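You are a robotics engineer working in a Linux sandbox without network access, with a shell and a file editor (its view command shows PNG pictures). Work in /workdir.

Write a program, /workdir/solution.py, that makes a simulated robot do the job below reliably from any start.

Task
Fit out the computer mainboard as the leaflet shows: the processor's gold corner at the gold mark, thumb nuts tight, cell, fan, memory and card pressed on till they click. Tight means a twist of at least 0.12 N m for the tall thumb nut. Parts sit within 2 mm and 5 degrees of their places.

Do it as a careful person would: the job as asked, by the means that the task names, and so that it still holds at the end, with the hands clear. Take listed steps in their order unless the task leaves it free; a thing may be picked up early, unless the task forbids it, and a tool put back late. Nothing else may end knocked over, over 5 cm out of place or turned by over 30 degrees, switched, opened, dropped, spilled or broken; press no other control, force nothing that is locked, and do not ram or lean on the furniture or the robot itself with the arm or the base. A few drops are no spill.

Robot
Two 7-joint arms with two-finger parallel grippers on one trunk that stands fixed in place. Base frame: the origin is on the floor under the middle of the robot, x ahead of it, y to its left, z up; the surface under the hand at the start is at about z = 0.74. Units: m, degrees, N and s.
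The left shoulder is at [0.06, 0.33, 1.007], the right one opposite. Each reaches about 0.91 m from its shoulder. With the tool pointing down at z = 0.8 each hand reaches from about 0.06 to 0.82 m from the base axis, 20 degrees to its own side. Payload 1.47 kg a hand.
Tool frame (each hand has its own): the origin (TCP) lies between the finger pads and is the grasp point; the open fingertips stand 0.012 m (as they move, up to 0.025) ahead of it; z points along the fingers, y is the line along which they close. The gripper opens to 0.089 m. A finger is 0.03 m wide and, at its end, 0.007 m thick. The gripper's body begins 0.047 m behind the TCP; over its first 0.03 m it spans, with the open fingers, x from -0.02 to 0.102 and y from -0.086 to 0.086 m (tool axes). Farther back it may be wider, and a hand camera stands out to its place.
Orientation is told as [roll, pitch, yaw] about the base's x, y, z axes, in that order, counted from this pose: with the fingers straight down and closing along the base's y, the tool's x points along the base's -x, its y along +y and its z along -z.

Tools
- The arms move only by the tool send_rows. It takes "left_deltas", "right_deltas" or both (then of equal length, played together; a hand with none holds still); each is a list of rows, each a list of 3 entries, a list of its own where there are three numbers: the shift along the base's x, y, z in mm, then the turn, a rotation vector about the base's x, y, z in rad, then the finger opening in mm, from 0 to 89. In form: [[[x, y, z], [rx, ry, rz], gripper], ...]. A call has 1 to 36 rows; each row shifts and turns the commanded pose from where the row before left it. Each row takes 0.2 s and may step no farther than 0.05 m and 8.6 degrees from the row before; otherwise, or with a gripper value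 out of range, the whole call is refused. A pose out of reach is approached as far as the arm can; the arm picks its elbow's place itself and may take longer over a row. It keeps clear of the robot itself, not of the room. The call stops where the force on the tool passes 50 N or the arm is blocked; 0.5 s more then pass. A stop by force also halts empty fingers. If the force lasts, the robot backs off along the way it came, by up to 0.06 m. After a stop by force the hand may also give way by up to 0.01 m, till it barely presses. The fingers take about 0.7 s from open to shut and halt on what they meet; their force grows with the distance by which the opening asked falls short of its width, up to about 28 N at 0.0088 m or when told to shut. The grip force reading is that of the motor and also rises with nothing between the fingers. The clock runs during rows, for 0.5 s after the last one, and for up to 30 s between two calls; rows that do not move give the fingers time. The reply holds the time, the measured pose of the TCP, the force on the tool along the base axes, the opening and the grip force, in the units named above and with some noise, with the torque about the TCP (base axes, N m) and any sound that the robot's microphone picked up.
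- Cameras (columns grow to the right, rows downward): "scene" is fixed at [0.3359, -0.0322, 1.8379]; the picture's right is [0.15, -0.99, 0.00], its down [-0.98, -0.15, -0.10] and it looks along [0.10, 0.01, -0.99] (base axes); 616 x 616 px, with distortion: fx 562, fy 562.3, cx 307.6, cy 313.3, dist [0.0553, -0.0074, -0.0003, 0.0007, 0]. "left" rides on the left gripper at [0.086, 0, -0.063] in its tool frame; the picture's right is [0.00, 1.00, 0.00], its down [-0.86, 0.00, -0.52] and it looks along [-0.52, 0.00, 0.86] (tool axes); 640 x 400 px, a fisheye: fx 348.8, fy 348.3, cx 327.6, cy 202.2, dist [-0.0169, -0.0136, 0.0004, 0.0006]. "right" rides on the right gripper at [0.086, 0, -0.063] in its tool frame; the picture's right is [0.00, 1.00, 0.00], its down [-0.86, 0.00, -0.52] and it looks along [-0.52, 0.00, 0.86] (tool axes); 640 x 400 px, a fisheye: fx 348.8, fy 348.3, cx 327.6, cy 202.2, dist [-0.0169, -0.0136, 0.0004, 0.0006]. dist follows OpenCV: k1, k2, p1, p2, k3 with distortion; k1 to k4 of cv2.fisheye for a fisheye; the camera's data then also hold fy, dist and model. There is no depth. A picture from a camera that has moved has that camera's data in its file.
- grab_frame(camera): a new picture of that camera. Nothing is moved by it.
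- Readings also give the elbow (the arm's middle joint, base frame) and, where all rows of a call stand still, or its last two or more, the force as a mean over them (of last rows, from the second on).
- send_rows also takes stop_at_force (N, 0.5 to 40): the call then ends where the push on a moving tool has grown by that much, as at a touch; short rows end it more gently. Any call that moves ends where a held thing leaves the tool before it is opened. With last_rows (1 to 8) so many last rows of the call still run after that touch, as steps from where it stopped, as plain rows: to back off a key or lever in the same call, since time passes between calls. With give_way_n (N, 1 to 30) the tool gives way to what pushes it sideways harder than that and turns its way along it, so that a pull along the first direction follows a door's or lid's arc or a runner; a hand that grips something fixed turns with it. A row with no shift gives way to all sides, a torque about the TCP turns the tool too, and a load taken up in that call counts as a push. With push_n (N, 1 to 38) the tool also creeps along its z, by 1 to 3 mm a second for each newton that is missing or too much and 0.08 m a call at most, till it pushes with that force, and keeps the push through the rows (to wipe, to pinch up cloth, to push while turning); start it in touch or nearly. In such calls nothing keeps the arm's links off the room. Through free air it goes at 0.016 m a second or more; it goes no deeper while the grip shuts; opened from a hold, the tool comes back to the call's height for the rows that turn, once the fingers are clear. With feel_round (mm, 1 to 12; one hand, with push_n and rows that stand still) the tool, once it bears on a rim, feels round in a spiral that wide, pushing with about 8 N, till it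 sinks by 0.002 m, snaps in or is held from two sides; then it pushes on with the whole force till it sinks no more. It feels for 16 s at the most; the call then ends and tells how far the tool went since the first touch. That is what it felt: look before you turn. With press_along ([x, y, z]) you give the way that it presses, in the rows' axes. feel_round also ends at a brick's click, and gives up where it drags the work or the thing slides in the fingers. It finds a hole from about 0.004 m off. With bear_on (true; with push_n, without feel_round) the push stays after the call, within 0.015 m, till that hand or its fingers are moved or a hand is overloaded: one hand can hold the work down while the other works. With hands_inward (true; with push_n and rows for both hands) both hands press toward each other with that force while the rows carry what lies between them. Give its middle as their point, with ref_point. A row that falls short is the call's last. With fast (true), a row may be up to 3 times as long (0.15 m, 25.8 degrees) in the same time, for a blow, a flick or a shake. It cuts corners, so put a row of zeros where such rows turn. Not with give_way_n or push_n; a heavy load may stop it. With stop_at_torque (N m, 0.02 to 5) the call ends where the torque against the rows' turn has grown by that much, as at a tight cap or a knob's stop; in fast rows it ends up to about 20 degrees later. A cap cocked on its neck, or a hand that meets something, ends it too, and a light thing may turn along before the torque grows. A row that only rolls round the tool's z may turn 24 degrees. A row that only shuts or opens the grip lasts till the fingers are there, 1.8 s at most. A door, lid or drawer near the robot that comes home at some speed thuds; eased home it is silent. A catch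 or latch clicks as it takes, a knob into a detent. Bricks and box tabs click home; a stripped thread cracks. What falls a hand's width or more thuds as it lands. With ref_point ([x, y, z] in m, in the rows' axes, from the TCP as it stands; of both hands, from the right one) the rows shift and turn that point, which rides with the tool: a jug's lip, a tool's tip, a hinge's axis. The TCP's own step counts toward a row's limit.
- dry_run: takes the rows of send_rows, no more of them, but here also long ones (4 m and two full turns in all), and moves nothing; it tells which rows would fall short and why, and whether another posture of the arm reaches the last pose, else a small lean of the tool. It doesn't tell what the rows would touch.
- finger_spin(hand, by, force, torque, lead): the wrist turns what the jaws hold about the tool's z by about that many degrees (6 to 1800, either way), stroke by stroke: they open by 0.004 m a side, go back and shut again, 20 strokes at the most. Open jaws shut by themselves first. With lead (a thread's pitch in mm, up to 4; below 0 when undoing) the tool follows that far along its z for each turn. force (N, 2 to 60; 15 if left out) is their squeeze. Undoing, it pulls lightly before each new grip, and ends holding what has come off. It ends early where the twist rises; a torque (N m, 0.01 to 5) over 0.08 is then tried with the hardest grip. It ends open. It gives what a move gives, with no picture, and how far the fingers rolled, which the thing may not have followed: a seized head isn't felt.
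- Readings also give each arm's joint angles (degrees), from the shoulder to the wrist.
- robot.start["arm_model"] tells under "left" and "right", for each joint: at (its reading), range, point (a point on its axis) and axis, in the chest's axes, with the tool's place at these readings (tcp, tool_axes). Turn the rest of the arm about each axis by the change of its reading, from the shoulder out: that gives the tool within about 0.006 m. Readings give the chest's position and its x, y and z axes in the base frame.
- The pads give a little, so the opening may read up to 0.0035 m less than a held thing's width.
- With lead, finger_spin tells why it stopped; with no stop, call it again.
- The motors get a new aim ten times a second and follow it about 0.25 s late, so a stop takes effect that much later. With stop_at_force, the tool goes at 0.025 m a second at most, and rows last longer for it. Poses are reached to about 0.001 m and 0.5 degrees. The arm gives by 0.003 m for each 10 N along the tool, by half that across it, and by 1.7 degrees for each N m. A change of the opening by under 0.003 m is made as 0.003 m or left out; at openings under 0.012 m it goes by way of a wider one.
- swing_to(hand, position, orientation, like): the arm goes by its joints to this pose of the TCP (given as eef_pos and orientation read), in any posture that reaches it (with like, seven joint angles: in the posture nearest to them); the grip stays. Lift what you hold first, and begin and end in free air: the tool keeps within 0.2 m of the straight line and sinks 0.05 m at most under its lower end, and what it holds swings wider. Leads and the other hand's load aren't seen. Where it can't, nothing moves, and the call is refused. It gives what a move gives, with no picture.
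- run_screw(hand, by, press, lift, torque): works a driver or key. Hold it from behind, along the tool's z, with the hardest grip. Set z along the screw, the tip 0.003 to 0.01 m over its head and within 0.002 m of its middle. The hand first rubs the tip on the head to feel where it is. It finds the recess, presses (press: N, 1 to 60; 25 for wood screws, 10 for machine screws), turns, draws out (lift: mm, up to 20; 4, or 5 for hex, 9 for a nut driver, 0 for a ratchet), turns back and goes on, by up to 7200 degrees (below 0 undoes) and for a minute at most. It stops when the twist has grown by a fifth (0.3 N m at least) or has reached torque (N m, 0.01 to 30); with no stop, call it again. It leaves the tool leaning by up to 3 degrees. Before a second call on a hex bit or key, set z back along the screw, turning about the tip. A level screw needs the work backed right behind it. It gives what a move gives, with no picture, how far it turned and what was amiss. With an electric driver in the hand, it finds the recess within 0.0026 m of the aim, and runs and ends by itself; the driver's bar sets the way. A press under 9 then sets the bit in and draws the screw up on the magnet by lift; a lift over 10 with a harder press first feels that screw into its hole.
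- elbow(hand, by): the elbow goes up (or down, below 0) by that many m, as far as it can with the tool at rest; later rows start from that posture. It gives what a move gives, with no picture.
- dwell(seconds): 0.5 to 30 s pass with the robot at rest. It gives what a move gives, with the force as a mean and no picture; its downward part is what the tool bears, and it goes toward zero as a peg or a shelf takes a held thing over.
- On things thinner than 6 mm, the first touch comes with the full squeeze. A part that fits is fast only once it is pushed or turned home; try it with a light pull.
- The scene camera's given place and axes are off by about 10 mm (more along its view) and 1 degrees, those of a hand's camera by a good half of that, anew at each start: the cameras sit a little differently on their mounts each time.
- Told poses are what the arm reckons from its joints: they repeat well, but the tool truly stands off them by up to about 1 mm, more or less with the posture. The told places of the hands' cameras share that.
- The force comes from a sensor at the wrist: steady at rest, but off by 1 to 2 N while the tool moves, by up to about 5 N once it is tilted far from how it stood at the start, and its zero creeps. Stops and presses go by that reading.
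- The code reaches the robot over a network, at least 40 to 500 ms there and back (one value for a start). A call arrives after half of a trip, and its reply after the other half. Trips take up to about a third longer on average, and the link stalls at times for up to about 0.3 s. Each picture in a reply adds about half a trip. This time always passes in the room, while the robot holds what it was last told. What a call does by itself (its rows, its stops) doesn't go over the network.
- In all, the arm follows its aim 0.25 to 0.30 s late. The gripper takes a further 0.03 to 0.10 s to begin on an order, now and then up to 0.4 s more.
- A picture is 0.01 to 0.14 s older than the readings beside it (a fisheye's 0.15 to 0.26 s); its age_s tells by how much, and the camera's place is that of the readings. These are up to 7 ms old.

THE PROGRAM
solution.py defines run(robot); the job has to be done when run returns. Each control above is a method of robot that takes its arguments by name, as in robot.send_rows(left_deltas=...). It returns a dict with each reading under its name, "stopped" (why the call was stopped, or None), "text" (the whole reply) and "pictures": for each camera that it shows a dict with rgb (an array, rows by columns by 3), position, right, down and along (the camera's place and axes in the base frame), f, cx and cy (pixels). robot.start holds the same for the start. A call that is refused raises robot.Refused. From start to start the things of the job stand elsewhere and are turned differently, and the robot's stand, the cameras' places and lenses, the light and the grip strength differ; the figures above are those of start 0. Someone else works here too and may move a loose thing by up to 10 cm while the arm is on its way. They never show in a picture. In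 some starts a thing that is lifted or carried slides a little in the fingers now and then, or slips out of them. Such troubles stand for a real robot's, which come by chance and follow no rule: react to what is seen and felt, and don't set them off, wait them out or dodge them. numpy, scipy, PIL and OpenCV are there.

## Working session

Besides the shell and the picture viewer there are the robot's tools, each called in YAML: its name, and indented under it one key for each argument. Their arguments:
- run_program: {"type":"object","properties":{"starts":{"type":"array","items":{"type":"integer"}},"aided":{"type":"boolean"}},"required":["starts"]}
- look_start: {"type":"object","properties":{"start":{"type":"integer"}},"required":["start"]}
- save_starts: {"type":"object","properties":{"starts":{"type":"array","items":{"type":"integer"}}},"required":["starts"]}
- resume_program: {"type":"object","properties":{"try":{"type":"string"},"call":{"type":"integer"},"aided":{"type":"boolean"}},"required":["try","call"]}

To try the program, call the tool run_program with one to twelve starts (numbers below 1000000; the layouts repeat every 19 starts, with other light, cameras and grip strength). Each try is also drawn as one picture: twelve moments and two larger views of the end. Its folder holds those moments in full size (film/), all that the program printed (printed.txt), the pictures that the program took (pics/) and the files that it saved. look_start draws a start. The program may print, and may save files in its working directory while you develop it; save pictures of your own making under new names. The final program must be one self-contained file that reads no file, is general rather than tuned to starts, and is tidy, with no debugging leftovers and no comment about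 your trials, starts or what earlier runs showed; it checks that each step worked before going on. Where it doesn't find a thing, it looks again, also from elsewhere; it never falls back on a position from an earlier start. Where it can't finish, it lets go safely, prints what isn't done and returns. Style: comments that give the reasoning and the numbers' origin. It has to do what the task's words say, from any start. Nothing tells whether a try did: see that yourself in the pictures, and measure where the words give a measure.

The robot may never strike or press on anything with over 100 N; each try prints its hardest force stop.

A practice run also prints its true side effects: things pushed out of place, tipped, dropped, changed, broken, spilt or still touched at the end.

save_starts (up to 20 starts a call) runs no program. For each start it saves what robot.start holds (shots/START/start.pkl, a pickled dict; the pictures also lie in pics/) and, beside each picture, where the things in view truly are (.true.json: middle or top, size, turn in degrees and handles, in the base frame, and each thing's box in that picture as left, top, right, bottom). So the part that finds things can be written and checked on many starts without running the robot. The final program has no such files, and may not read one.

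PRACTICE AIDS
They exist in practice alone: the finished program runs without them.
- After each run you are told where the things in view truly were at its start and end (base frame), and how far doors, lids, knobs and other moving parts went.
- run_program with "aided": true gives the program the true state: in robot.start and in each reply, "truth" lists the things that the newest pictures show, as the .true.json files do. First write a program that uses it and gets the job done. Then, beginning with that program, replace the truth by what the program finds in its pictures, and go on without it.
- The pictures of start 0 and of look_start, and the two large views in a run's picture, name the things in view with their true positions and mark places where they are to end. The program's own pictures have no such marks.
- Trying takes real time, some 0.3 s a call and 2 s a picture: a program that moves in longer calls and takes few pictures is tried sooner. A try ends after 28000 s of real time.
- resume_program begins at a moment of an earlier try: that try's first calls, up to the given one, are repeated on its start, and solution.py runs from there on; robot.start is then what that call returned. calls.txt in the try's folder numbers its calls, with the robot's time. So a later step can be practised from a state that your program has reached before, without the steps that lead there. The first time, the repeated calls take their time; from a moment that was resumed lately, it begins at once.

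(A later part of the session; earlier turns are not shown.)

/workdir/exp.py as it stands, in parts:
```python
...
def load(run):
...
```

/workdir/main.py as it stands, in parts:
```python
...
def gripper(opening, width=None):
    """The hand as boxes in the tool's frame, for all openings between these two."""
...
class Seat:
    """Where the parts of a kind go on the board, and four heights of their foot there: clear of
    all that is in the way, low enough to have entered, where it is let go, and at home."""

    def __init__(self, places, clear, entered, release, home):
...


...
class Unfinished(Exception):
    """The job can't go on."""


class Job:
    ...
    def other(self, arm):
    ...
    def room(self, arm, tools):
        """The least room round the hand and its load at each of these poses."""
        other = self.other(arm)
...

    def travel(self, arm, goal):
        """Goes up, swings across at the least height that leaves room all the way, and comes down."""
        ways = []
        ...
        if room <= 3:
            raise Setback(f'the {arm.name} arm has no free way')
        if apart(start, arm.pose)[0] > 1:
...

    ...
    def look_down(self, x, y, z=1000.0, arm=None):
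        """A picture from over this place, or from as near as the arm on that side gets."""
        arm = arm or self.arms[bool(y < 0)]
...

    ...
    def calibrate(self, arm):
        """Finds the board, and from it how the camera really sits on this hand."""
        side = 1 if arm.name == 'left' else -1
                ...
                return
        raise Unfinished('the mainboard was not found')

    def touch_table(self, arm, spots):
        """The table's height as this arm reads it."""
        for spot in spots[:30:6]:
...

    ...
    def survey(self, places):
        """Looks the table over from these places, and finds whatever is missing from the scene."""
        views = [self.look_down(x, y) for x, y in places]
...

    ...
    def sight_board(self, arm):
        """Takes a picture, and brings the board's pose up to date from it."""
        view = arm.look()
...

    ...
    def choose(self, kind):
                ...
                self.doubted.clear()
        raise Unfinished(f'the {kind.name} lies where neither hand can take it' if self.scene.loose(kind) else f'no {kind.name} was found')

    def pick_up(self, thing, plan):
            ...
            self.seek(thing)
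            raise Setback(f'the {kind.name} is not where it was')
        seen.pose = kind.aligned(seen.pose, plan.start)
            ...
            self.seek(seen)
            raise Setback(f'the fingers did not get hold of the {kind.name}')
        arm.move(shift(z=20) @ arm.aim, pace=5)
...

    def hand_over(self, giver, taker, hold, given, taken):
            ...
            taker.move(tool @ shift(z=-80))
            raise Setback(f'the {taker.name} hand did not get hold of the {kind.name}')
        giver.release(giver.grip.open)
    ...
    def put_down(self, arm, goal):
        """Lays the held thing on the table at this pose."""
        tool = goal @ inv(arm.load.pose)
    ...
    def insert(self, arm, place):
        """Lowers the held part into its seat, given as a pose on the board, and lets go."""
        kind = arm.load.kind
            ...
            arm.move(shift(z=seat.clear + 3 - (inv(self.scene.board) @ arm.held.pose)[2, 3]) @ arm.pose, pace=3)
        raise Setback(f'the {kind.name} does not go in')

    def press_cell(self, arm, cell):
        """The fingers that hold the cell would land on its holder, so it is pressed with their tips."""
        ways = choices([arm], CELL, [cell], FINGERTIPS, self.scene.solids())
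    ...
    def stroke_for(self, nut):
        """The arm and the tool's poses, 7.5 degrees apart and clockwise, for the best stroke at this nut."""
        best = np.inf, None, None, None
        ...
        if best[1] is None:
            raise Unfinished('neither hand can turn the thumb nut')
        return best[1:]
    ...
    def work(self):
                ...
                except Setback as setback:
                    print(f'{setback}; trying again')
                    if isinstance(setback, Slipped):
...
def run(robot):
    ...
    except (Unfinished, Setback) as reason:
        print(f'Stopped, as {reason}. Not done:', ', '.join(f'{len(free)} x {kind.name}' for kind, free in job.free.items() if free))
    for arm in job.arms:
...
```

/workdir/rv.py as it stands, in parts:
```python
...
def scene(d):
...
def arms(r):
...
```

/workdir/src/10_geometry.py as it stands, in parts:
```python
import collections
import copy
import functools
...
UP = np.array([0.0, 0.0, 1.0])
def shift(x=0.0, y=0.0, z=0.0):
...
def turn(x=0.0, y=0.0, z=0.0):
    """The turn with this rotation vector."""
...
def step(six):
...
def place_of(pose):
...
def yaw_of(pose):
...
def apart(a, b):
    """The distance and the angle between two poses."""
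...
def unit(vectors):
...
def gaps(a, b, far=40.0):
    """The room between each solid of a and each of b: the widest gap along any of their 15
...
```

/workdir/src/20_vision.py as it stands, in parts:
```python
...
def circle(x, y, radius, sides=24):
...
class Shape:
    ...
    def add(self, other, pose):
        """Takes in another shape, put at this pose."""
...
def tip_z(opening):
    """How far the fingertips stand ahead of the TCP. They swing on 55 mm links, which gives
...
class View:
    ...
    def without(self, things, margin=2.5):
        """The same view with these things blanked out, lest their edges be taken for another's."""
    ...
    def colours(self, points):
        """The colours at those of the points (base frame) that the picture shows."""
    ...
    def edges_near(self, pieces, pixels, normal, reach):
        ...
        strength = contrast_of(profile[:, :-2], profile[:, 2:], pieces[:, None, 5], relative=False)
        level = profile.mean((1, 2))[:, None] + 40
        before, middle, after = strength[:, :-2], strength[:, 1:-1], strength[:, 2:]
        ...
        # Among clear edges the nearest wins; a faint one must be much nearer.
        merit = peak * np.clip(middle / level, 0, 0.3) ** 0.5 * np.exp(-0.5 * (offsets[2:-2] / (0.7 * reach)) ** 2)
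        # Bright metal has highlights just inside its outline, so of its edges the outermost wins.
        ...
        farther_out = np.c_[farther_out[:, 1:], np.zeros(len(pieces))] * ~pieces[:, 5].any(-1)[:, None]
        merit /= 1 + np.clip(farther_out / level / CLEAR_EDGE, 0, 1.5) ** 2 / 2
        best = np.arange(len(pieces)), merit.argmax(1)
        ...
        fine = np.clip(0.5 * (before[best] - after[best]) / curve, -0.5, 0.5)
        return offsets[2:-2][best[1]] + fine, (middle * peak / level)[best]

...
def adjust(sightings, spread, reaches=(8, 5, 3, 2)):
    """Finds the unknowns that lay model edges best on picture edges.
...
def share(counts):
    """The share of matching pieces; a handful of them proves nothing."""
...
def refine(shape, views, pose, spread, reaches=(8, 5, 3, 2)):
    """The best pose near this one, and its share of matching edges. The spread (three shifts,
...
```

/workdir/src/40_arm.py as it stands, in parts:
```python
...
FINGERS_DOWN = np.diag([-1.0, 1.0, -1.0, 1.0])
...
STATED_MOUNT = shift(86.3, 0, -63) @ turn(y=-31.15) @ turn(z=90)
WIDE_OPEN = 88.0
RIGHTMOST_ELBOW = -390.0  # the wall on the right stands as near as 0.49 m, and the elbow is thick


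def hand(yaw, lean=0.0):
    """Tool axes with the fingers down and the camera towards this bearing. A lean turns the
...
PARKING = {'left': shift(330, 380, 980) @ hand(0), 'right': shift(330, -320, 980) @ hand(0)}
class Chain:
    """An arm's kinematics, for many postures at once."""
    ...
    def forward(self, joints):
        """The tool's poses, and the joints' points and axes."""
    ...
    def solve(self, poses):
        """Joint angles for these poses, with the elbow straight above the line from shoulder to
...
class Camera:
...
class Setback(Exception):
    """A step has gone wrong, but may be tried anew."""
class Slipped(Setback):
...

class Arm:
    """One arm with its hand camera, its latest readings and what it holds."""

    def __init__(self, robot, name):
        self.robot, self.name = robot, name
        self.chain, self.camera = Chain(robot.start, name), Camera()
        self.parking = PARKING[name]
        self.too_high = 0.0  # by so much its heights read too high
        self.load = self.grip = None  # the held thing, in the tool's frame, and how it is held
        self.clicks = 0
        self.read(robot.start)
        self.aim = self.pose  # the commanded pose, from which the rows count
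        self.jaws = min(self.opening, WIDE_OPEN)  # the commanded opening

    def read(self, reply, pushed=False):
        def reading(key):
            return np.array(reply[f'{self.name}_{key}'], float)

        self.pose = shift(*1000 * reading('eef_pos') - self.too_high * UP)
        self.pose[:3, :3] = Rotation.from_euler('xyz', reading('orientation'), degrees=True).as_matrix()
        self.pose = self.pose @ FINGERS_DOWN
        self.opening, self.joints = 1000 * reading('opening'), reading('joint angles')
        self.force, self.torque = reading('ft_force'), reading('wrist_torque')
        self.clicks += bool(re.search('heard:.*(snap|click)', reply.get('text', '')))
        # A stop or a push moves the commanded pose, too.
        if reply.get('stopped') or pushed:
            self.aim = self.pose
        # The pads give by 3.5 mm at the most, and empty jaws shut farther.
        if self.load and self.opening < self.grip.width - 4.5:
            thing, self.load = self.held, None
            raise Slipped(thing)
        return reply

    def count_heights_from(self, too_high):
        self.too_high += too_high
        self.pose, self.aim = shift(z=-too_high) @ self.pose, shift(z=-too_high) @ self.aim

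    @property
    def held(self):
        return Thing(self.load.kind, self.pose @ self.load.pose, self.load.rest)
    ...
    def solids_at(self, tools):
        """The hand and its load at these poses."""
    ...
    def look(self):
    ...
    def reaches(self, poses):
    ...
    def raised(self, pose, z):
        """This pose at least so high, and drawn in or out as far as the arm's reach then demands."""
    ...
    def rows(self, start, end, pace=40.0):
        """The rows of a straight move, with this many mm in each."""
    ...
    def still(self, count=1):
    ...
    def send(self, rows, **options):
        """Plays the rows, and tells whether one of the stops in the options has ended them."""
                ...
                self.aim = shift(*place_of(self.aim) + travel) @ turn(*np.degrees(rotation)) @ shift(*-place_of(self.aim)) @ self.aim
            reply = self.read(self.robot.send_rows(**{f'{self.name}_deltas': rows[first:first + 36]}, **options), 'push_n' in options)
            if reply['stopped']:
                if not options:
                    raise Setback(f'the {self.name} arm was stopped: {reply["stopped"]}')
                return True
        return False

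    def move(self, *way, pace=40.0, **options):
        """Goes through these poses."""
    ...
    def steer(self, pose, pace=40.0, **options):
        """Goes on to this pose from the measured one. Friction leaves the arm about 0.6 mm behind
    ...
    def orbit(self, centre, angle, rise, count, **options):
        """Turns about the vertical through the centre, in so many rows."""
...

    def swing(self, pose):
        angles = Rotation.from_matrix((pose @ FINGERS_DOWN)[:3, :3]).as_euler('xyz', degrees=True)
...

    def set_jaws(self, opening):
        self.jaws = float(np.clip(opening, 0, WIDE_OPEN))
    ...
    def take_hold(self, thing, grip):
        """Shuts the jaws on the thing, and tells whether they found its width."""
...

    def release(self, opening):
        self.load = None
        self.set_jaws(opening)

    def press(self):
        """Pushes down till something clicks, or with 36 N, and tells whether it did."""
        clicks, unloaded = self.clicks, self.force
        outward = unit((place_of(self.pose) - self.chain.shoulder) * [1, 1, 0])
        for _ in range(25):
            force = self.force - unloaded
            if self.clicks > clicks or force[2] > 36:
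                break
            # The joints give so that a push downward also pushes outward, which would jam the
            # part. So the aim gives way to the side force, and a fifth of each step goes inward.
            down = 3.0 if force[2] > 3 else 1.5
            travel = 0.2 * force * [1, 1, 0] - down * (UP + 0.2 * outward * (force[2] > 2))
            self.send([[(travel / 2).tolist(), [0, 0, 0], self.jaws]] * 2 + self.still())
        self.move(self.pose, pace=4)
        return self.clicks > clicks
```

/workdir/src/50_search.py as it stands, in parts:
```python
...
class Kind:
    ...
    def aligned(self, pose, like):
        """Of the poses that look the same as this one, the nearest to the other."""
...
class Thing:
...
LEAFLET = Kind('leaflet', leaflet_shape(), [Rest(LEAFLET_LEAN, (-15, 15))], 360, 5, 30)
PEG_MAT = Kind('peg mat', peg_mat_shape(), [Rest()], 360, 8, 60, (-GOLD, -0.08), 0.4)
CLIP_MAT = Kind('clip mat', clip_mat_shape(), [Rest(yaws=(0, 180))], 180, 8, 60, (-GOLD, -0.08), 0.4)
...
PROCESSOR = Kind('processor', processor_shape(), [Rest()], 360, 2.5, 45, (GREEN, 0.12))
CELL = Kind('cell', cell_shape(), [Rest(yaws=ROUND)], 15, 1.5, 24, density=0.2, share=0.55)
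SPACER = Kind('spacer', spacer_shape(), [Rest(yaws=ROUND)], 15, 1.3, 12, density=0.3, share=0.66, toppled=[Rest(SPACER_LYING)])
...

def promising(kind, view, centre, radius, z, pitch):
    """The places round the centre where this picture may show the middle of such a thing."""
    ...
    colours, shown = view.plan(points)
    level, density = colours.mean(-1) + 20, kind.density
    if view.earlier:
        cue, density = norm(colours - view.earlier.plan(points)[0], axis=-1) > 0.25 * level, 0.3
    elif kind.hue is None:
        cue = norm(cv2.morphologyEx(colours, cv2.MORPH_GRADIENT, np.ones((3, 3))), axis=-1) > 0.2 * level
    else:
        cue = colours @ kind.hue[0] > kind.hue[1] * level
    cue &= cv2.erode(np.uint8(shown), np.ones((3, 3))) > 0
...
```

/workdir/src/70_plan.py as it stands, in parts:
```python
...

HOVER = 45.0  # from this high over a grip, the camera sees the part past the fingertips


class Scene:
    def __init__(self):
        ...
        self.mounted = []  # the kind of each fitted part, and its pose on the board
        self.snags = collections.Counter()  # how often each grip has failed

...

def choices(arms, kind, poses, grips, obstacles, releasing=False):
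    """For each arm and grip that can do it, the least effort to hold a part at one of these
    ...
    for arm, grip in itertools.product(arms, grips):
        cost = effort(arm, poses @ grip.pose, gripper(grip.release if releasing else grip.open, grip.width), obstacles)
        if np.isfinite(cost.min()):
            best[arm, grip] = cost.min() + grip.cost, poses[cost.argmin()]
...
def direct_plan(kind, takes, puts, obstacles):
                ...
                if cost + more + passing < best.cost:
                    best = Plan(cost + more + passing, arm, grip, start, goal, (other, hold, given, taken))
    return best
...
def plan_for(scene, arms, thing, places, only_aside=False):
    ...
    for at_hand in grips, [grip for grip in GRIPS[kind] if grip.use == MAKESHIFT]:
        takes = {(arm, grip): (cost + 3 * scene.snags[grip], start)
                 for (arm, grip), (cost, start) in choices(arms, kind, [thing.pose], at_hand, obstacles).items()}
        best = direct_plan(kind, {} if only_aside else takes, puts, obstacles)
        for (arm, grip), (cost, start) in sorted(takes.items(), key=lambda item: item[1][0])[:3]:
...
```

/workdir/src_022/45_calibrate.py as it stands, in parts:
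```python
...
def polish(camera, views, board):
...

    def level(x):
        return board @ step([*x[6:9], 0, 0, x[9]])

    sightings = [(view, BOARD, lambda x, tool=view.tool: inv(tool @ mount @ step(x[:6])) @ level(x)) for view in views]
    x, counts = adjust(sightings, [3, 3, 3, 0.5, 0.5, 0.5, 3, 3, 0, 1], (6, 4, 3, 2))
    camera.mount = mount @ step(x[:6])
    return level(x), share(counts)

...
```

```bash
cd /workdir; python3 - <<'E'
import re
p='src/40_arm.py'; s=open(p).read()
a=s.index('class Arm:'); b=s.index('    def count_heights_from')
s=s[:a]+'''class Arm:
    """One arm with its hand camera, its latest readings and what it holds."""

    def __init__(self, robot, name):
        self.robot, self.name, self.partner = robot, name, None
        self.chain, self.camera = Chain(robot.start, name), Camera()
        self.parking = PARKING[name]
        self.too_high = 0.0  # by so much its heights read too high
        self.load = self.grip = None  # the held thing, in the tool's frame, and how it is held
        self.clicks = 0
        self.take_readings(robot.start)
        self.aim = self.pose  # the commanded pose, from which the rows count
        self.jaws = min(self.opening, WIDE_OPEN)  # the commanded opening

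    def take_readings(self, reply):
        def reading(key):
            return np.array(reply[f'{self.name}_{key}'], float)

        self.pose = shift(*1000 * reading('eef_pos') - self.too_high * UP)
        self.pose[:3, :3] = Rotation.from_euler('xyz', reading('orientation'), degrees=True).as_matrix()
        self.pose = self.pose @ FINGERS_DOWN
        self.opening, self.joints, self.force = 1000 * reading('opening'), reading('joint angles'), reading('ft_force')

    def read(self, reply, pushed=False):
        """Takes in the reply to a move of this arm, and tells why it was stopped, if it was."""
        for arm in self, self.partner:
            arm.take_readings(reply)
        self.clicks += bool(re.search('heard:.*(snap|click)', reply['text']))
        # A stop or a push moves the commanded pose, too.
        if reply['stopped'] or pushed:
            self.aim = self.pose
        for arm in self, self.partner:
            # The pads give by 3.5 mm at the most, and empty jaws shut farther.
            if arm.load and arm.opening < arm.grip.width - 4.5:
                thing, arm.load = arm.held, None
                raise Slipped(thing)
        return reply['stopped']

'''+s[b:]
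s=s.replace('''            reply = self.read(self.robot.send_rows(**{f'{self.name}_deltas': rows[first:first + 36]}, **options), 'push_n' in options)
            if reply['stopped']:
                if not options:
                    raise Setback(f'the {self.name} arm was stopped: {reply["stopped"]}')
                return True
''','''            reply = self.robot.send_rows(**{f'{self.name}_deltas': rows[first:first + 36]}, **options)
            if self.read(reply, 'push_n' in options):
                if not options:
                    raise Setback(f'the {self.name} arm was {reply["stopped"]}')
                return True
''')
a=s.index('    def swing('); b=s.index('    def set_jaws')
s=s[:a]+'''    def swing(self, joints):
        """Goes by its joints to this posture, and tells whether the robot found a way there."""
        pose = self.chain.forward(joints[None])[0][0]
        angles = Rotation.from_matrix((pose @ FINGERS_DOWN)[:3, :3]).as_euler('xyz', degrees=True)
        try:
            reply = self.robot.swing_to(hand=self.name, position=((place_of(pose) + self.too_high * UP) / 1000).tolist(),
                                        orientation=angles.tolist(), like=joints.tolist())
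        except self.robot.Refused:
            return False
        self.aim = pose
        if self.read(reply):
            raise Setback(f'the {self.name} arm was {reply["stopped"]}')
        return True

'''+s[b:]
a=s.index('    def release(')
s=s[:a]+'''    def release(self, opening):
        self.load = None
        self.set_jaws(opening)

    def leave(self, opening):
        """Lets go of a part that has been set down, and rises clear of it."""
        self.release(opening)
        # Fingertips that stand on the processor's rim would catch its edges and draw it up.
        if self.grip.play < 6:
            self.move(shift(z=3) @ self.pose, pace=1.5)
            self.set_jaws(self.grip.width + 16)
        self.move(shift(z=10) @ self.pose, pace=3)
        self.move(shift(z=HOVER - 10) @ self.aim)

    def press(self, limit):
        """Pushes down till something clicks, or with this force, and tells whether it did."""
        clicks, unloaded = self.clicks, self.force
        outward = unit((place_of(self.pose) - self.chain.shoulder) * [1, 1, 0])
        for _ in range(25):
            force = self.force - unloaded
            if self.clicks > clicks or force[2] > limit:
                break
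            # The joints give so that a push downward also pushes outward, which would jam the
            # part. So the aim gives way to the side force, and a fifth of each step goes inward.
            down = 3.0 if force[2] > 3 else 1.5
            travel = 0.2 * force * [1, 1, 0] - down * (UP + 0.2 * outward * (force[2] > 2))
            self.send([[(travel / 2).tolist(), [0, 0, 0], self.jaws]] * 2 + self.still())
        self.move(self.pose, pace=4)
        return self.clicks > clicks
'''
s=s.replace('''WIDE_OPEN = 88.0
''','''WIDE_OPEN = 88.0
HOVER = 45.0  # from this high over a grip, the camera sees the part past the fingertips
''')
open(p,'w').write(s)

p='src/70_plan.py'; s=open(p).read()
s=s.replace('''HOVER = 45.0  # from this high over a grip, the camera sees the part past the fingertips

''','')
s=s.replace("self.snags = collections.Counter()  # how often each grip has failed","self.snags = []  # the tool's poses at which a grip has failed")
s=s.replace('''def choices(arms, kind, poses, grips, obstacles, releasing=False):''','''def choices(arms, kind, poses, grips, obstacles, releasing=False, snags=()):''')
s=s.replace('''        cost = effort(arm, poses @ grip.pose, gripper(grip.release if releasing else grip.open, grip.width), obstacles)
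''','''        tools = poses @ grip.pose
        cost = effort(arm, tools, gripper(grip.release if releasing else grip.open, grip.width), obstacles)
        for snag in snags:  # what has failed is rather tried from another side
            cost += 3 * ((norm(tools[:, :3, 3] - place_of(snag), axis=1) < 15) & (tools[:, :3, 1] @ snag[:3, 1] > 0.85))
''')
s=s.replace('''        takes = {(arm, grip): (cost + 3 * scene.snags[grip], start)
                 for (arm, grip), (cost, start) in choices(arms, kind, [thing.pose], at_hand, obstacles).items()}
''','''        takes = choices(arms, kind, [thing.pose], at_hand, obstacles, snags=scene.snags)
''')
open(p,'w').write(s)
p='src/10_geometry.py'; s=open(p).read()
s=s.replace('import collections\n','import contextlib\n'); open(p,'w').write(s)
E
cat > src/80_job.py <<'E'


# ---------------------------------------------------------------------------
# The job
# ---------------------------------------------------------------------------


class Seat:
    """Where the parts of a kind go on the board, and four heights of their foot there: clear of
    all that is in the way, low enough to have entered, where it is let go, and at home.
    A part that is pressed home while it is held gets at most this push (N)."""

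    def __init__(self, places, clear, entered, release, home, push=0):
        self.places = [np.array(place, float) for place in places]
        self.clear, self.entered, self.release, self.home, self.push = clear, entered, release, home, push


# In the leaflet's order. The heights come from lowering each part till it touches. The fan clicks
# at about 19 N, a stick at 12 to 19 N and the card at 5 N; from 27 N on, they slide in the fingers.
SEATS = {
    PROCESSOR: Seat([SOCKET], 8, 6.8, 3.1, 3.1),
    CELL: Seat([HOLDER], 7, 4.2, 2.2, 1),
    SPACER: Seat(STUDS, 28.5, 20, 4, 0),
    SINK: Seat([SOCKET], 24, 12, 7.4, 7.4),
    NUT: Seat(STUDS, 28.5, 22, 18.7, 13.7),
    FAN: Seat([SOCKET], 49, 44.5, 41, 41, push=30),
    STICK: Seat([(x, 21.4) for x in MEMORY_SLOTS], 15, 10.5, 1, 1, push=21),
    CARD: Seat([(-22, CARD_SLOT)], 12, 5, 0.7, 0.7, push=21),
}

# Big and plain things come first, so that they are blanked out when the small ones are sought.
SEARCH_ORDER = LEAFLET, PEG_MAT, CLIP_MAT, STICK, CARD, FAN, SINK, PROCESSOR, NUT, CELL, SPACER
# Small parts are first sought within this distance of the peg mat, on which they are laid out.
NEAR_PEG_MAT = {PROCESSOR: 120, NUT: 270, CELL: 110, SPACER: 280}
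CONVINCING = 8  # the least evidence for a find

# Places for the hand cameras that together cover the table. The fingers hide a part of each
# picture, so when something is missing, the table is looked over again from shifted places.
SURVEY = np.array([(740, 60), (770, 400), (600, 360), (440, 420), (440, 270), (360, 120),
                   (750, -270), (600, -240), (470, -270), (440, -180), (360, -40)])
SURVEY_SHIFTS = np.array([(50, -70), (-60, 70), (0, 0)])
OVER_THE_BOARD = (-25, 75), (-25, -75), (-100, 0)  # from its middle; they look behind all its tall parts
PERCHES = 4, 16, 24, 34, 46, 58, 72  # heights over the table at which a fallen part may come to rest

# Offsets (mm) at which a part is tried in turn; the seats take a part from about 0.7 mm off.
TRIALS = [(0, 0), (0, 0), (0, 0), *circle(0, 0, 0.9, 4), *circle(0, 0, 1.8, 6)]
ATTEMPTS = 16  # for each part

PITCH = 0.8  # mm a turn; the studs are M5


class Unfinished(Exception):
    """The job can't go on."""


class Job:
    def __init__(self, robot):
        self.scene = Scene()
        self.arms = left, right = Arm(robot, 'left'), Arm(robot, 'right')
        left.partner, right.partner = right, left
        self.free = {kind: list(seat.places) for kind, seat in SEATS.items()}  # the places not yet filled
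        self.doubted = []  # finds that a closer look didn't bear out
        self.lost = []  # things to be looked for, each where it was last known to be
        self.upset = set()  # the kinds of which one may have toppled
        self.board_views = {}  # the board as it looked before the present kind of part was brought to it

    # -- Getting about --------------------------------------------------------

    def room(self, arm, tools):
        """The least room round the hand and its load at each of these poses."""
        obstacles = np.concatenate([self.scene.solids(), arm.partner.solids_at(arm.partner.pose)])
        return gaps(arm.solids_at(np.asarray(tools)), obstacles).min((1, 2))

    def travel(self, arm, goal):
        """Goes up, swings across at the least height that leaves room all the way, and comes down."""
        ways = []
        for z in np.arange(min(arm.pose[2, 3], goal[2, 3], 1080), 1100, 20):
            start = arm.raised(arm.pose, z)
            first, last = arm.chain.solve([start, arm.raised(goal, z)])
            if np.isfinite(last).all():
                path = np.linspace(np.where(np.isnan(first), arm.joints, first), last, 30)
                ways.append((self.room(arm, arm.chain.forward(path)[0]).min(), start, path))
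                if ways[-1][0] > 14:
                    break
        room, start, path = max(ways, key=lambda way: way[0], default=(0, None, None))
        if room > 3 and apart(start, arm.pose)[0] > 1:
            arm.move(start)
        # The robot refuses a swing that strays far from the straight line; a third of it doesn't.
        if room <= 3 or not (arm.swing(path[-1]) or all(map(arm.swing, path[9::10]))):
            raise Setback(f'the {arm.name} arm has no free way')
        arm.move(goal)

    def park(self, arm):
        if apart(arm.pose, arm.parking)[0] > 10:
            self.travel(arm, arm.parking)

    def look_down(self, x, y, z=1000.0, arm=None):
        """A picture from over this place, or from as near as the arm on that side gets."""
        arm = arm or self.arms[bool(y < 0)]
        self.park(arm.partner)
        arm.jaws = 20.0  # at this opening the fingers hide the least
        # Farther to the right, the forearm would come near the wall beside the table.
        self.travel(arm, arm.raised(overhead(np.clip(x, 330, 780), np.clip(y, -300, 560), z), 0))
        return arm.look()

    def looks(self, places, z=1000.0, arm=None):
        """Pictures from over those of these places that can be got to, each under its place's number."""
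        views = {}
        for number, place in enumerate(places):
            with contextlib.suppress(Setback):
                views[number] = self.look_down(*place, z, arm)
        return views

    # -- Calibrating ----------------------------------------------------------

    def calibrate(self, arm):
        """Finds the board, and from it how the camera really sits on this hand."""
        side = 1 if arm.name == 'left' else -1
        for x, y in (560, 30 + 40 * side), (660, 30 + 40 * side), (620, 30 - 60 * side), (520, 30 + 160 * side):
            with contextlib.suppress(Setback):
                if self.calibrate_from(arm, self.look_down(x, y, 1080, arm)):
                    return
        raise Unfinished('the mainboard was not found')

    def calibrate_from(self, arm, overview):
        board = board_in(overview)
        if board is None:
            return False
        views, sightings = [overview], [(overview.tool, inv(overview.pose) @ board)]
        arm.camera.mount, board = hand_and_eye(sightings, levelled(board))
        self.scene.board = levelled(board)
        # Turning the tool tells where the camera sits, and shifting it tells how it is turned.
        for yaw, aside in (45, 35), (130, -35), (-130, 35), (-45, -35):
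            out = board[:2, 3] + (-25, aside) - arm.chain.shoulder[:2]
            place = arm.chain.shoulder[:2] + out * min(1, 660 / norm(out))
            with contextlib.suppress(Setback):
                self.travel(arm, shift(*place, TABLE_Z + TRAY + 95) @ hand(np.degrees(np.arctan2(out[1], out[0])) + yaw))
            view = arm.look()
            seen = board_near(view, board, 24)
            if seen is not None:
                views.append(view)
                sightings.append((view.tool, inv(view.pose) @ seen))
                arm.camera.mount, board = hand_and_eye(sightings, board)
        if len(views) < 4:
            return False
        # The pictures tell heights to only about 2 mm; a touch tells them far better.
        too_high = self.touch_table(arm, bare_spots(views, board)) - TABLE_Z
        board, agreement = polish(arm.camera, views, shift(z=too_high) @ levelled(board))
        if agreement > 0.6:
            arm.camera.balance = arm.camera.balance * colour_balance(views, board)
            arm.count_heights_from(too_high)
            self.scene.board = levelled(board)
        return agreement > 0.6

    def touch_table(self, arm, spots):
        """The table's height as this arm reads it."""
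        for spot in spots[:30:6]:
            arm.jaws = 0.0
            touching = shift(*spot) @ hand(0) @ shift(z=-tip_z(0))
            self.travel(arm, shift(z=60) @ touching)
            if not arm.steer(shift(z=5) @ touching, pace=3, stop_at_force=5):
                arm.send(arm.still(12), push_n=4)
            height = arm.pose[2, 3] - tip_z(0)
            arm.move(shift(z=60) @ touching)
            if abs(height - TABLE_Z) < 2.5:  # else something lies there; the cell is the thinnest, at 3.2 mm
                return height
        return TABLE_Z

    # -- Keeping track of things ----------------------------------------------

    def missing(self, kind):
        return (len(self.free[kind]) if kind in SEATS else 1) > len(self.scene.loose(kind))

    def note(self, thing):
        """Adds a find to the scene if it is convincing, and tells whether it is."""
        convincing = thing is not None and thing.evidence > CONVINCING
        if convincing:
            self.scene.things.append(self.scene.settle(thing) if thing.kind in SEATS else thing)
        return convincing

    def find(self, kind, views, areas):
        """Finds one more such thing on the table, in the first of these areas that has one."""
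        known = self.scene.known() + [thing for thing in self.doubted if thing.kind is kind]
        rests = kind.on_table if kind in self.upset else kind.rests
        return any(self.note(search(kind, rests, views, self.scene.floor, known, *area)) for area in areas)

    def look_over_board(self):
        return self.looks(self.scene.board[:2, 3] + OVER_THE_BOARD, arm=self.arms[0])

    def find_on_board(self, kind):
        """Finds such a part on the board, where it is told from the clutter by being new."""
        views = self.look_over_board()
        for number, view in views.items():
            view.earlier = self.board_views.get(number)
        known = [thing for thing in self.scene.known() + self.doubted if thing.kind is kind]
        return self.note(best_of(search(kind, kind.on_board, views.values(), level(TABLE_Z + height), known,
                                        place_of(self.scene.board), 190) for height in PERCHES))

    def survey(self, places):
        """Looks the table over from these places, and finds whatever is missing from the scene."""
        views = self.looks(places).values()
        board = place_of(self.scene.board)
        for kind in SEARCH_ORDER:
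            areas = [(board + (190, 0, 0), 200)] if kind is LEAFLET else [(board, 700)]
            if kind in NEAR_PEG_MAT:
                areas[:0] = [(place_of(mat.pose), NEAR_PEG_MAT[kind] + more)
                             for mat in self.scene.loose(PEG_MAT) for more in (0, 150)]
            while self.missing(kind) and self.find(kind, views, areas):
                pass

    def seek(self, thing):
        """Looks for a thing that is no longer where it was, and may have fallen or rolled away."""
        kind, place = thing.kind, thing.middle
        self.upset.add(kind)
        if self.missing(kind) and norm(place[:2] - self.scene.board[:2, 3]) < 170:
            self.find_on_board(kind)
        if self.missing(kind):
            views = self.looks(place[:2] + [(-20, 50), (-20, -50)], 980).values()
            self.find(kind, views, [(place, 60), (place, 150), (place, 260)])

    def examine(self, arm, thing, tool):
        """The thing as it shows from beside this grip and from over it, or None if it is gone."""
        kind, hover = thing.kind, shift(z=HOVER) @ tool
        beside = (tool @ shift(*aside, -70) for aside in ((0, 45), (0, -45), (30, 0), (-30, 0)))
        self.travel(arm, next((pose for pose in beside if arm.reaches(pose)[0] and self.room(arm, [pose])[0] > 10), hover))
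        views = [arm.look()]
        arm.move(shift(z=max(0, arm.aim[2, 3] - hover[2, 3])) @ hover, hover)
        views.append(arm.look())
        known = self.scene.known(but=thing)
        if thing.rest.on_board:
            known = [other for other in known if other.kind is kind]
            return search(kind, kind.on_board, views, level(thing.foot[2]), known, thing.foot, CLOSE_BY, thing)
        rests = kind.rests if thing.rest in kind.rests else kind.on_table
        near = search(kind, rests, views, self.scene.floor, known, thing.foot, CLOSE_BY, thing)
        if near and near.share > 0.6:
            return near
        # Someone may have moved it, by 100 mm at the most.
        far = search(kind, rests, views, self.scene.floor, known, thing.foot, 130)
        return best_of([near, far if far and far.share > 0.55 else None])

    def sight_board(self, arm):
        """Takes a picture, and brings the board's pose up to date from it."""
        view = arm.look()
        bare = view.without(self.scene.fitted() + ([arm.held] if arm.load else []))
        board = levelled(self.scene.board)
        seen, agreement = refine(BOARD, [bare], board, [5, 5, 0.5, 0.1, 0.1, 3], (10, 6, 4, 3, 2))
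        if agreement < 0.4:
            seen = board_near(bare, board, 110)
            if seen is None:
                raise Setback('the mainboard does not show where it was')
        self.scene.board = seen
        return view

    def sight_load(self, arm, own, foreign=None):
        """Brings the held thing's pose in the hand up to date, from this hand's picture and perhaps
        one of the other's. Returns the thing's pose as that other arm reckons it, since the two
        differ by about a millimetre."""
        shape, pads = arm.load.kind.shape, shift(z=tip_z(arm.grip.width) - 4)
        foreign = foreign and foreign.without([arm], 0)

        def fit(x, z, pitch):
            def in_tool(change):
                return pads @ step(change[:6] + (x, 0, z, 0, pitch, 0)) @ inv(pads) @ arm.load.pose

            sightings = [(own, shape, lambda change: inv(arm.camera.mount) @ in_tool(change))]
            if foreign:
                sightings.append((foreign, shape, lambda change: inv(foreign.pose) @ shift(*change[6:]) @ arm.pose @ in_tool(change)))
            # The pads leave the thing free to slide and turn only in their own plane.
            change, counts = adjust(sightings, [1.5, 0.3, 2 if foreign else 0.7, 0.4, 2, 0.4, 0.8, 0.8, 0.8])
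            return share(counts) - 0.03 * any((x, z, pitch)), in_tool(change), shift(*change[6:])

        # One picture can't tell a slide along the fingers from one across them; two can, even a long one.
        slides = [(0, 0, 0), *(5 * np.eye(3)), *(-5 * np.eye(3))] if foreign else [(0, 0, 0)]
        _, arm.load.pose, mismatch = max((fit(*slide) for slide in slides), key=lambda found: found[0])
        return mismatch @ arm.held.pose

    def show_load(self, arm):
        """Holds the part upright before the other hand's camera, which sees from the side how it sits."""
        helper, side = arm.partner, 1 if arm.name == 'right' else -1
        tool = turn(z=-yaw_of(inv(arm.load.pose))) @ inv(arm.load.pose)
        tool[:3, 3] = 450, -30 * side, 865
        self.travel(arm, tool)
        helper.jaws = 20.0
        self.travel(helper, shift(450, 95 * side, 840) @ hand(-90 * side, 65))
        self.sight_load(arm, arm.look(), helper.look())
        helper.move(helper.aim @ shift(z=-40))
        self.park(helper)

    # -- Taking a part --------------------------------------------------------

    def easiest(self, things, only_aside=False):
        """Of these parts the one with the easiest plan, and that plan, or None."""
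        best = None
        for thing in things:
            places = np.array([shift(*place, SEATS[thing.kind].release) for place in self.free[thing.kind]])
            plan = plan_for(self.scene, self.arms, thing, places, only_aside)
            if plan and (not best or plan.cost < best[1].cost):
                best = thing, plan
            if best and best[1].cost < DETOUR:
                break
        return best

    def choose(self, kind):
        """The part of this kind that is easiest to fit, or else one that is in its way, and its plan."""
        for again, offset in enumerate([None, *SURVEY_SHIFTS]):
            if again:
                # What has no plan may be a false find, so at first it is passed over.
                self.doubted = self.doubted + self.scene.loose(kind) if again == 1 else []
                self.scene.things = [thing for thing in self.scene.things if thing.kind is not kind]
                if kind in self.upset:
                    self.find_on_board(kind)
                if self.missing(kind):
                    self.survey(SURVEY + offset)
            parts = self.scene.loose(kind)
            neighbours = [thing for thing in self.scene.things if thing.kind in SEATS and thing.kind is not kind
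                          and any(gaps(thing.solids, part.solids).min() < 35 for part in parts)]
            best = self.easiest(parts) or self.easiest(neighbours, only_aside=True)
            if best:
                return best
        raise Unfinished(f'the {kind.name} lies where neither hand can take it' if parts else f'no {kind.name} was found')

    def pick_up(self, thing, plan):
        arm, grip, kind = plan.arm, plan.grip, thing.kind
        self.park(arm.partner)
        arm.jaws = grip.open
        seen = self.examine(arm, thing, plan.start @ grip.pose)
        self.scene.things.remove(thing)
        if not seen:
            self.doubted.append(thing)
            self.lost.append(thing)
            raise Setback(f'the {kind.name} is not where it was')
        part = Thing(kind, kind.aligned(self.scene.settle(seen).pose, plan.start))
        distance, angle = apart(part.pose, plan.start)
        free = np.isfinite(effort(arm, np.array([part.pose @ grip.pose]), gripper(grip.open, grip.width), self.scene.solids())[0])
        if not free and distance < 1 and angle < 8:
            part.pose = plan.start  # in a tight place, the planned grip is as good as the picture
        elif not free or distance > 8 or angle > 15:
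            self.scene.things.append(seen)
            raise Setback(f'the {kind.name} lies otherwise than it seemed')
        tool = part.pose @ grip.pose
        blocked = arm.steer(shift(z=HOVER - 10) @ tool) or arm.steer(shift(z=8) @ tool, pace=3, stop_at_force=5)
        if not blocked and arm.steer(shift(z=-1.5 * grip.feel) @ tool, pace=0.6, stop_at_force=3):
            blocked = arm.pose[2, 3] > tool[2, 3] + 3
            arm.move(shift(z=0.5) @ arm.pose)
        # No part weighs more than 2 N, so one that holds the hand back is caught on something.
        if blocked or not arm.take_hold(part, grip) or arm.move(shift(z=20) @ arm.aim, pace=4, stop_at_force=10):
            arm.release(grip.open)
            arm.move(shift(z=HOVER) @ tool)
            self.scene.snags.append(tool)
            self.lost.append(seen)
            raise Setback(f'the fingers did not get hold of the {kind.name}')
        arm.move(shift(z=HOVER - 20) @ arm.aim)

    def hand_over(self, giver, hold, given, taken):
        kind, taker = giver.load.kind, giver.partner
        self.travel(giver, given @ inv(giver.load.pose))
        self.sight_load(giver, giver.look())
        taker.jaws = hold.open
        tool = kind.aligned(giver.held.pose, taken) @ hold.pose
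        self.travel(taker, tool @ shift(z=-80))
        taker.move(tool @ shift(z=-30))
        part = Thing(kind, kind.aligned(self.sight_load(giver, giver.look(), taker.look()), taken))
        tool = part.pose @ hold.pose
        taker.steer(tool @ shift(z=-20))
        if taker.steer(tool, pace=1.5, stop_at_force=5) or not taker.take_hold(part, hold):
            taker.set_jaws(hold.open)
            raise Setback(f'the {taker.name} hand did not get hold of the {kind.name}')
        giver.release(giver.grip.open)
        giver.move(giver.aim @ shift(z=-30), pace=10)
        self.sight_load(taker, taker.look(), giver.look())
        giver.move(giver.aim @ shift(z=-50))
        self.park(giver)

    def put_down(self, arm, goal):
        """Lays the held thing on the table at this pose."""
        self.park(arm.partner)
        self.travel(arm, shift(z=HOVER) @ goal @ inv(arm.load.pose))
        self.sight_load(arm, arm.look())
        tool = goal @ inv(arm.load.pose)
        if not arm.steer(shift(z=8) @ tool, pace=3, stop_at_force=5):
            arm.steer(shift(z=-4) @ tool, pace=0.7, stop_at_force=3)
        self.lost.append(arm.held)  # it may yet roll or topple
        arm.leave(arm.grip.open)

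    # -- Fitting a part -------------------------------------------------------

    def insert(self, arm, place):
        """Lowers the held part into its seat, given as a pose on the board, and lets go."""
        kind = arm.load.kind
        seat = SEATS[kind]

        def tool(height, offset=(0, 0)):
            return self.scene.board @ shift(*offset, height - place[2, 3]) @ place @ inv(arm.load.pose)

        def foot():
            return (inv(self.scene.board) @ arm.held.pose)[2, 3]

        doubtful = kind is STICK  # it is so long that a degree of tilt, which one camera misses, jams it
        for trial, offset in enumerate(TRIALS):
            if doubtful:
                self.show_load(arm)
                if trial and self.room_for_hand(arm, tool(seat.release)) < -1.5:
                    raise Setback(f'the {kind.name} has slid too far in the fingers')
            if doubtful or not trial:
                self.travel(arm, tool(seat.clear + 25))
                self.sight_load(arm, self.sight_board(arm))
            arm.move(tool(seat.clear + 12))
            arm.steer(tool(seat.clear + 7))
            self.sight_load(arm, self.sight_board(arm))
            arm.steer(tool(seat.clear + 3, offset))
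            arm.steer(tool(seat.clear, offset))
            arm.steer(tool((seat.entered if seat.push else seat.release) - 1, offset), pace=0.7, stop_at_force=4)
            entered = foot() < seat.entered
            if entered and (not seat.push or arm.press(seat.push)):
                arm.leave(arm.grip.release)
                return
            arm.move(shift(z=seat.clear + 3 - foot()) @ arm.pose, pace=3)
            doubtful = entered or trial % 4 == 1
        raise Setback(f'the {kind.name} does not go in')

    def room_for_hand(self, arm, tool):
        return gaps(solids(tool, gripper(arm.opening)), self.scene.solids()).min()

    def press_cell(self, arm, _, home):
        """The fingers that hold the cell would land on its holder, so it is pressed with their tips."""
        ways = choices([arm], CELL, [self.scene.board @ home], FINGERTIPS, self.scene.solids())
        if not ways:
            return False
        (_, grip), (_, cell) = min(ways.items(), key=lambda way: way[1][0])
        arm.jaws = 0.0
        self.travel(arm, shift(z=20) @ cell @ grip.pose)
        arm.steer(shift(z=4) @ cell @ grip.pose, pace=3, stop_at_force=5)
        clicked = arm.press(36)  # it clicks at about 20 N
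        arm.move(shift(z=HOVER) @ cell @ grip.pose)
        return clicked

    def stroke_for(self, nut):
        """The arm and the tool's poses, 7.5 degrees apart and clockwise, for the best stroke at this nut."""
        best = np.inf, None, None, None
        turns = np.array([turn(z=-angle) for angle in np.arange(0, 360, 7.5)])
        for arm, grip in itertools.product(self.arms, (grip for grip in GRIPS[NUT] if grip.use == FIT)):
            tools = nut @ turns @ grip.pose
            cost = effort(arm, tools, gripper(grip.open, grip.width), self.scene.solids())
            for first, count in itertools.product(range(len(turns)), (29, 23, 17, 13, 9, 6)):
                run = (first + np.arange(count)) % len(turns)
                total = cost[run].max() + grip.cost + 60 / count + (arm.pose[2, 3] > 950)
                if total < best[0]:
                    best = total, arm, grip, tools[run]
        if best[1] is None:
            raise Unfinished('neither hand can turn the thumb nut')
        return best[1:]

    def tighten(self, _, kind, home):
        """Runs the nut down its stud and tightens it. The fingers stay at the height of its home."""
        arm, grip, tools = self.stroke_for(self.scene.board @ home)
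        self.park(arm.partner)
        arm.jaws = grip.open
        before = self.scene.board
        self.travel(arm, shift(z=30) @ tools[0])
        self.sight_board(arm)
        tools = self.scene.board @ inv(before) @ tools
        arm.steer(shift(z=19) @ tools[0])
        try:
            return not arm.steer(tools[0], pace=1.5, stop_at_force=5) and self.run_down(arm, grip, tools)
        finally:
            arm.release(grip.open)
            arm.move(shift(z=HOVER) @ arm.pose)

    def run_down(self, arm, grip, tools):
        """Turns the nut stroke by stroke, and tells whether the twist has stopped three in a row."""
        upright = tools[0, 2, 2] < -0.999
        turned, stops = 0.0, 0
        while turned < 9 * 360:  # its 5 mm take a little over 6 turns
            arm.set_jaws(grip.shut)
            if abs(arm.opening - grip.width) > 3.5:
                return False
            # The twist is asked with a margin, and slowly, as the arm follows its stop 0.25 s late.
            pace = 3 if stops else 7.5 if not upright else 22.5 if turned < 5 * 360 else 15
            angle = min(7.5 * (len(tools) - 1), 35 * pace)
            start, axis = arm.pose, arm.aim if upright else arm.aim @ inv(grip.pose) @ shift(z=40)
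            sinking = angle / 360 * PITCH
            stopped = arm.orbit(axis, -angle, -sinking, int(np.ceil(angle / pace)), stop_at_torque=0.2 if stops else 0.1)
            stops = stops + 1 if stopped else 0
            if stops == 3:
                return True
            if stopped:
                angle = (yaw_of(start) - yaw_of(arm.pose) + 20) % 360 - 20
            turned += angle
            arm.set_jaws(grip.open)
            arm.orbit(arm.aim if upright else axis, angle, sinking, int(np.ceil(abs(angle) / (22.5 if upright else 7.5) + 1e-3)))
            if stopped or apart(arm.pose, tools[0])[0] > 1.2:
                arm.steer(tools[0])
        return False

    def shows_at_home(self, arm, kind, home):
        """Whether a picture shows the part at home; if not, the hand goes where it sees it from above."""
        view = self.sight_board(arm)
        home = self.scene.board @ home
        pose, agreement = refine(kind.shape, [view], home, [1.5, 1.5, 1, 1, 1, 2])
        distance, angle = apart(kind.aligned(pose, home), home)
        if agreement > 0.4 and distance < 2 and angle < 5:
            return True
        arm.jaws = 20.0
        self.travel(arm, arm.raised(overhead(home[0, 3] - 30, home[1, 3], 960), 0))
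        return False

    def secure(self, arm, kind, home):
        """Does what is left to do to a part that has been let go in its seat, and tells whether it
        is fast there. A click or the twist tells that; otherwise a picture has to."""
        if SEATS[kind].push:
            return True
        for deed in 3 * {CELL: [self.press_cell], NUT: [self.tighten]}.get(kind, []) + 2 * [self.shows_at_home]:
            with contextlib.suppress(Setback):
                if deed(arm, kind, home):
                    return True
        return False

    def attempt(self, kind):
        """Fits one more part of this kind and says so, or, if none lies well for that, lays one down anew."""
        thing, plan = self.choose(kind)
        self.pick_up(thing, plan)
        arm = plan.arm
        if not plan.final:
            self.put_down(arm, plan.goal)
            return False
        place = inv(self.scene.board) @ plan.goal
        if plan.handover:
            self.hand_over(arm, *plan.handover)
            arm = arm.partner
        self.insert(arm, place)
        home = shift(z=SEATS[kind].home - place[2, 3]) @ place
        if not self.secure(arm, kind, home):
            self.lost.append(Thing(kind, self.scene.board @ home))
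            raise Setback(f'the {kind.name} has not stayed in its place')
        self.scene.mounted.append((kind, home))
        self.free[kind] = [free for free in self.free[kind] if norm(free - place[:2, 3]) > 3]
        return True

    def free_hands(self):
        """Draws the hands apart, and lays down what they hold."""
        if apart(*(arm.pose for arm in self.arms))[0] < 150:
            for arm in sorted(self.arms, key=lambda arm: bool(arm.load)):
                arm.move(arm.pose @ shift(z=-60), pace=15)
        for arm in self.arms:
            if arm.load:
                self.put_down(arm, resting_place(self.scene, arm))

    def fit(self, kind):
        """Fits one more part of this kind, whatever goes wrong on the way."""
        for _ in range(ATTEMPTS):
            try:
                self.free_hands()
                while self.lost:
                    self.seek(self.lost.pop())
                if self.attempt(kind):
                    return
            except Setback as setback:
                print(f'{setback}; trying again')
                if isinstance(setback, Slipped):
                    self.lost.append(setback.thing)
        raise Unfinished(f'the {kind.name} could not be fitted')

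    def work(self):
        for arm in reversed(self.arms):
            self.calibrate(arm)
        self.survey(SURVEY)
        for kind in SEATS:
            self.board_views = self.look_over_board()
            while self.free[kind]:
                self.fit(kind)

    def withdraw(self):
        for arm in 2 * self.arms:  # twice, as one arm may bar the other's way
            with contextlib.suppress(Setback):
                self.free_hands()
                self.park(arm)


def run(robot):
    job = Job(robot)
    try:
        job.work()
    except Unfinished as reason:
        undone = ', '.join(f'{len(free)} x {kind.name}' for kind, free in job.free.items() if free)
        print(f'Stopped, as {reason}. Not done: {undone}')
    job.withdraw()
E
python3 - <<'E'
p='/workdir/src/70_plan.py'; s=open(p).read()
s=s.replace("(other, hold, given, taken))","(hold, given, taken))")
open(p,'w').write(s)
p='/workdir/src/50_search.py'; s=open(p).read()
s=s.replace('''def promising(kind,''','''def level(z):
    """A floor that has this height everywhere."""
    return lambda place: z


def promising(kind,''')
s=s.replace("    level, density = colours.mean(-1) + 20, kind.density","    brightness, density = colours.mean(-1) + 20, kind.density").replace("0.25 * level","0.25 * brightness").replace("0.2 * level","0.2 * brightness").replace("kind.hue[1] * level","kind.hue[1] * brightness")
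open(p,'w').write(s)
p='/workdir/src/20_vision.py'; s=open(p).read()
s=s.replace("level = profile.mean","brightness = profile.mean").replace("middle / level","middle / brightness").replace("farther_out / level","farther_out / brightness").replace("peak / level","peak / brightness")
open(p,'w').write(s)
p='/workdir/src/45_calibrate.py'; s=open(p).read()
s=s.replace("def level(x)","def flat(x)").replace("@ level(x)","@ flat(x)").replace("return level(x)","return flat(x)")
open(p,'w').write(s)
E
grep -n "level\b" src/*.py | grep -v levelled; grep -n "\.rest\b" src/*.py
```

```text
src/20_vision.py:268:    """How well the shape's outline fits (1 at best) at this pose moved by each of the level
src/45_calibrate.py:42:    """The mount and the board's level pose that explain these pairs of a tool pose and the
src/50_search.py:95:def level(z):
src/80_job.py:196:        return self.note(best_of(search(kind, kind.on_board, views.values(), level(TABLE_Z + height), known,
src/80_job.py:232:            return search(kind, kind.on_board, views, level(thing.foot[2]), known, thing.foot, CLOSE_BY, thing)
src/40_arm.py:138:        return Thing(self.load.kind, self.pose @ self.load.pose, self.load.rest)
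src/40_arm.py:232:        self.load, self.grip = Thing(thing.kind, miss @ inv(grip.pose), thing.rest), grip
src/50_search.py:49:        self.kind, self.pose, self.rest = kind, pose, rest or kind.rests[0]
src/50_search.py:60:        return place_of(self.pose @ inv(self.rest.pose))
src/50_search.py:141:    kind, rest, foot, pose = guess.kind, guess.rest, guess.foot, guess.pose
src/50_search.py:180:            nudged = [Thing(kind, shift(*nudge) @ found.pose, found.rest) for nudge in circle(0, 0, size * kind.slack, 6)]
src/50_search.py:186:    return a.rest is b.rest and norm(a.middle - b.middle) < 3 * a.kind.slack and apart(a.pose, b.pose)[1] < 20
src/70_plan.py:178:            lying = thing.rest.pose @ inv(thing.pose) @ start
src/80_job.py:230:        if thing.rest.on_board:
src/80_job.py:233:        rests = kind.rests if thing.rest in kind.rests else kind.on_table
```

```bash
cd /workdir; python3 - <<'E'
p='devrun.py'; s=open(p).read()
s=s.replace("tighten=Job.tighten\n","""if 'order' in CFG:
    def work(j):
        for arm in reversed(j.arms): j.calibrate(arm)
        j.survey(SURVEY)
        for name,count in CFG['order'][START%len(CFG['order'])]:
            kind=[k for k in SEATS if k.name==name][0]; j.board_views=j.look_over_board()
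            for _ in range(count): j.fit(kind)
    Job.work=work
tighten=Job.tighten
""")
open(p,'w').write(s)
E
echo '{"p":{"*":1,"memory stick":0},"board":1,"skip":true,"order":[[["memory stick",2]],[["processor",1],["cell",1]],[["spacer",2]]]}' > inject.json
```

```text
(no output)
```

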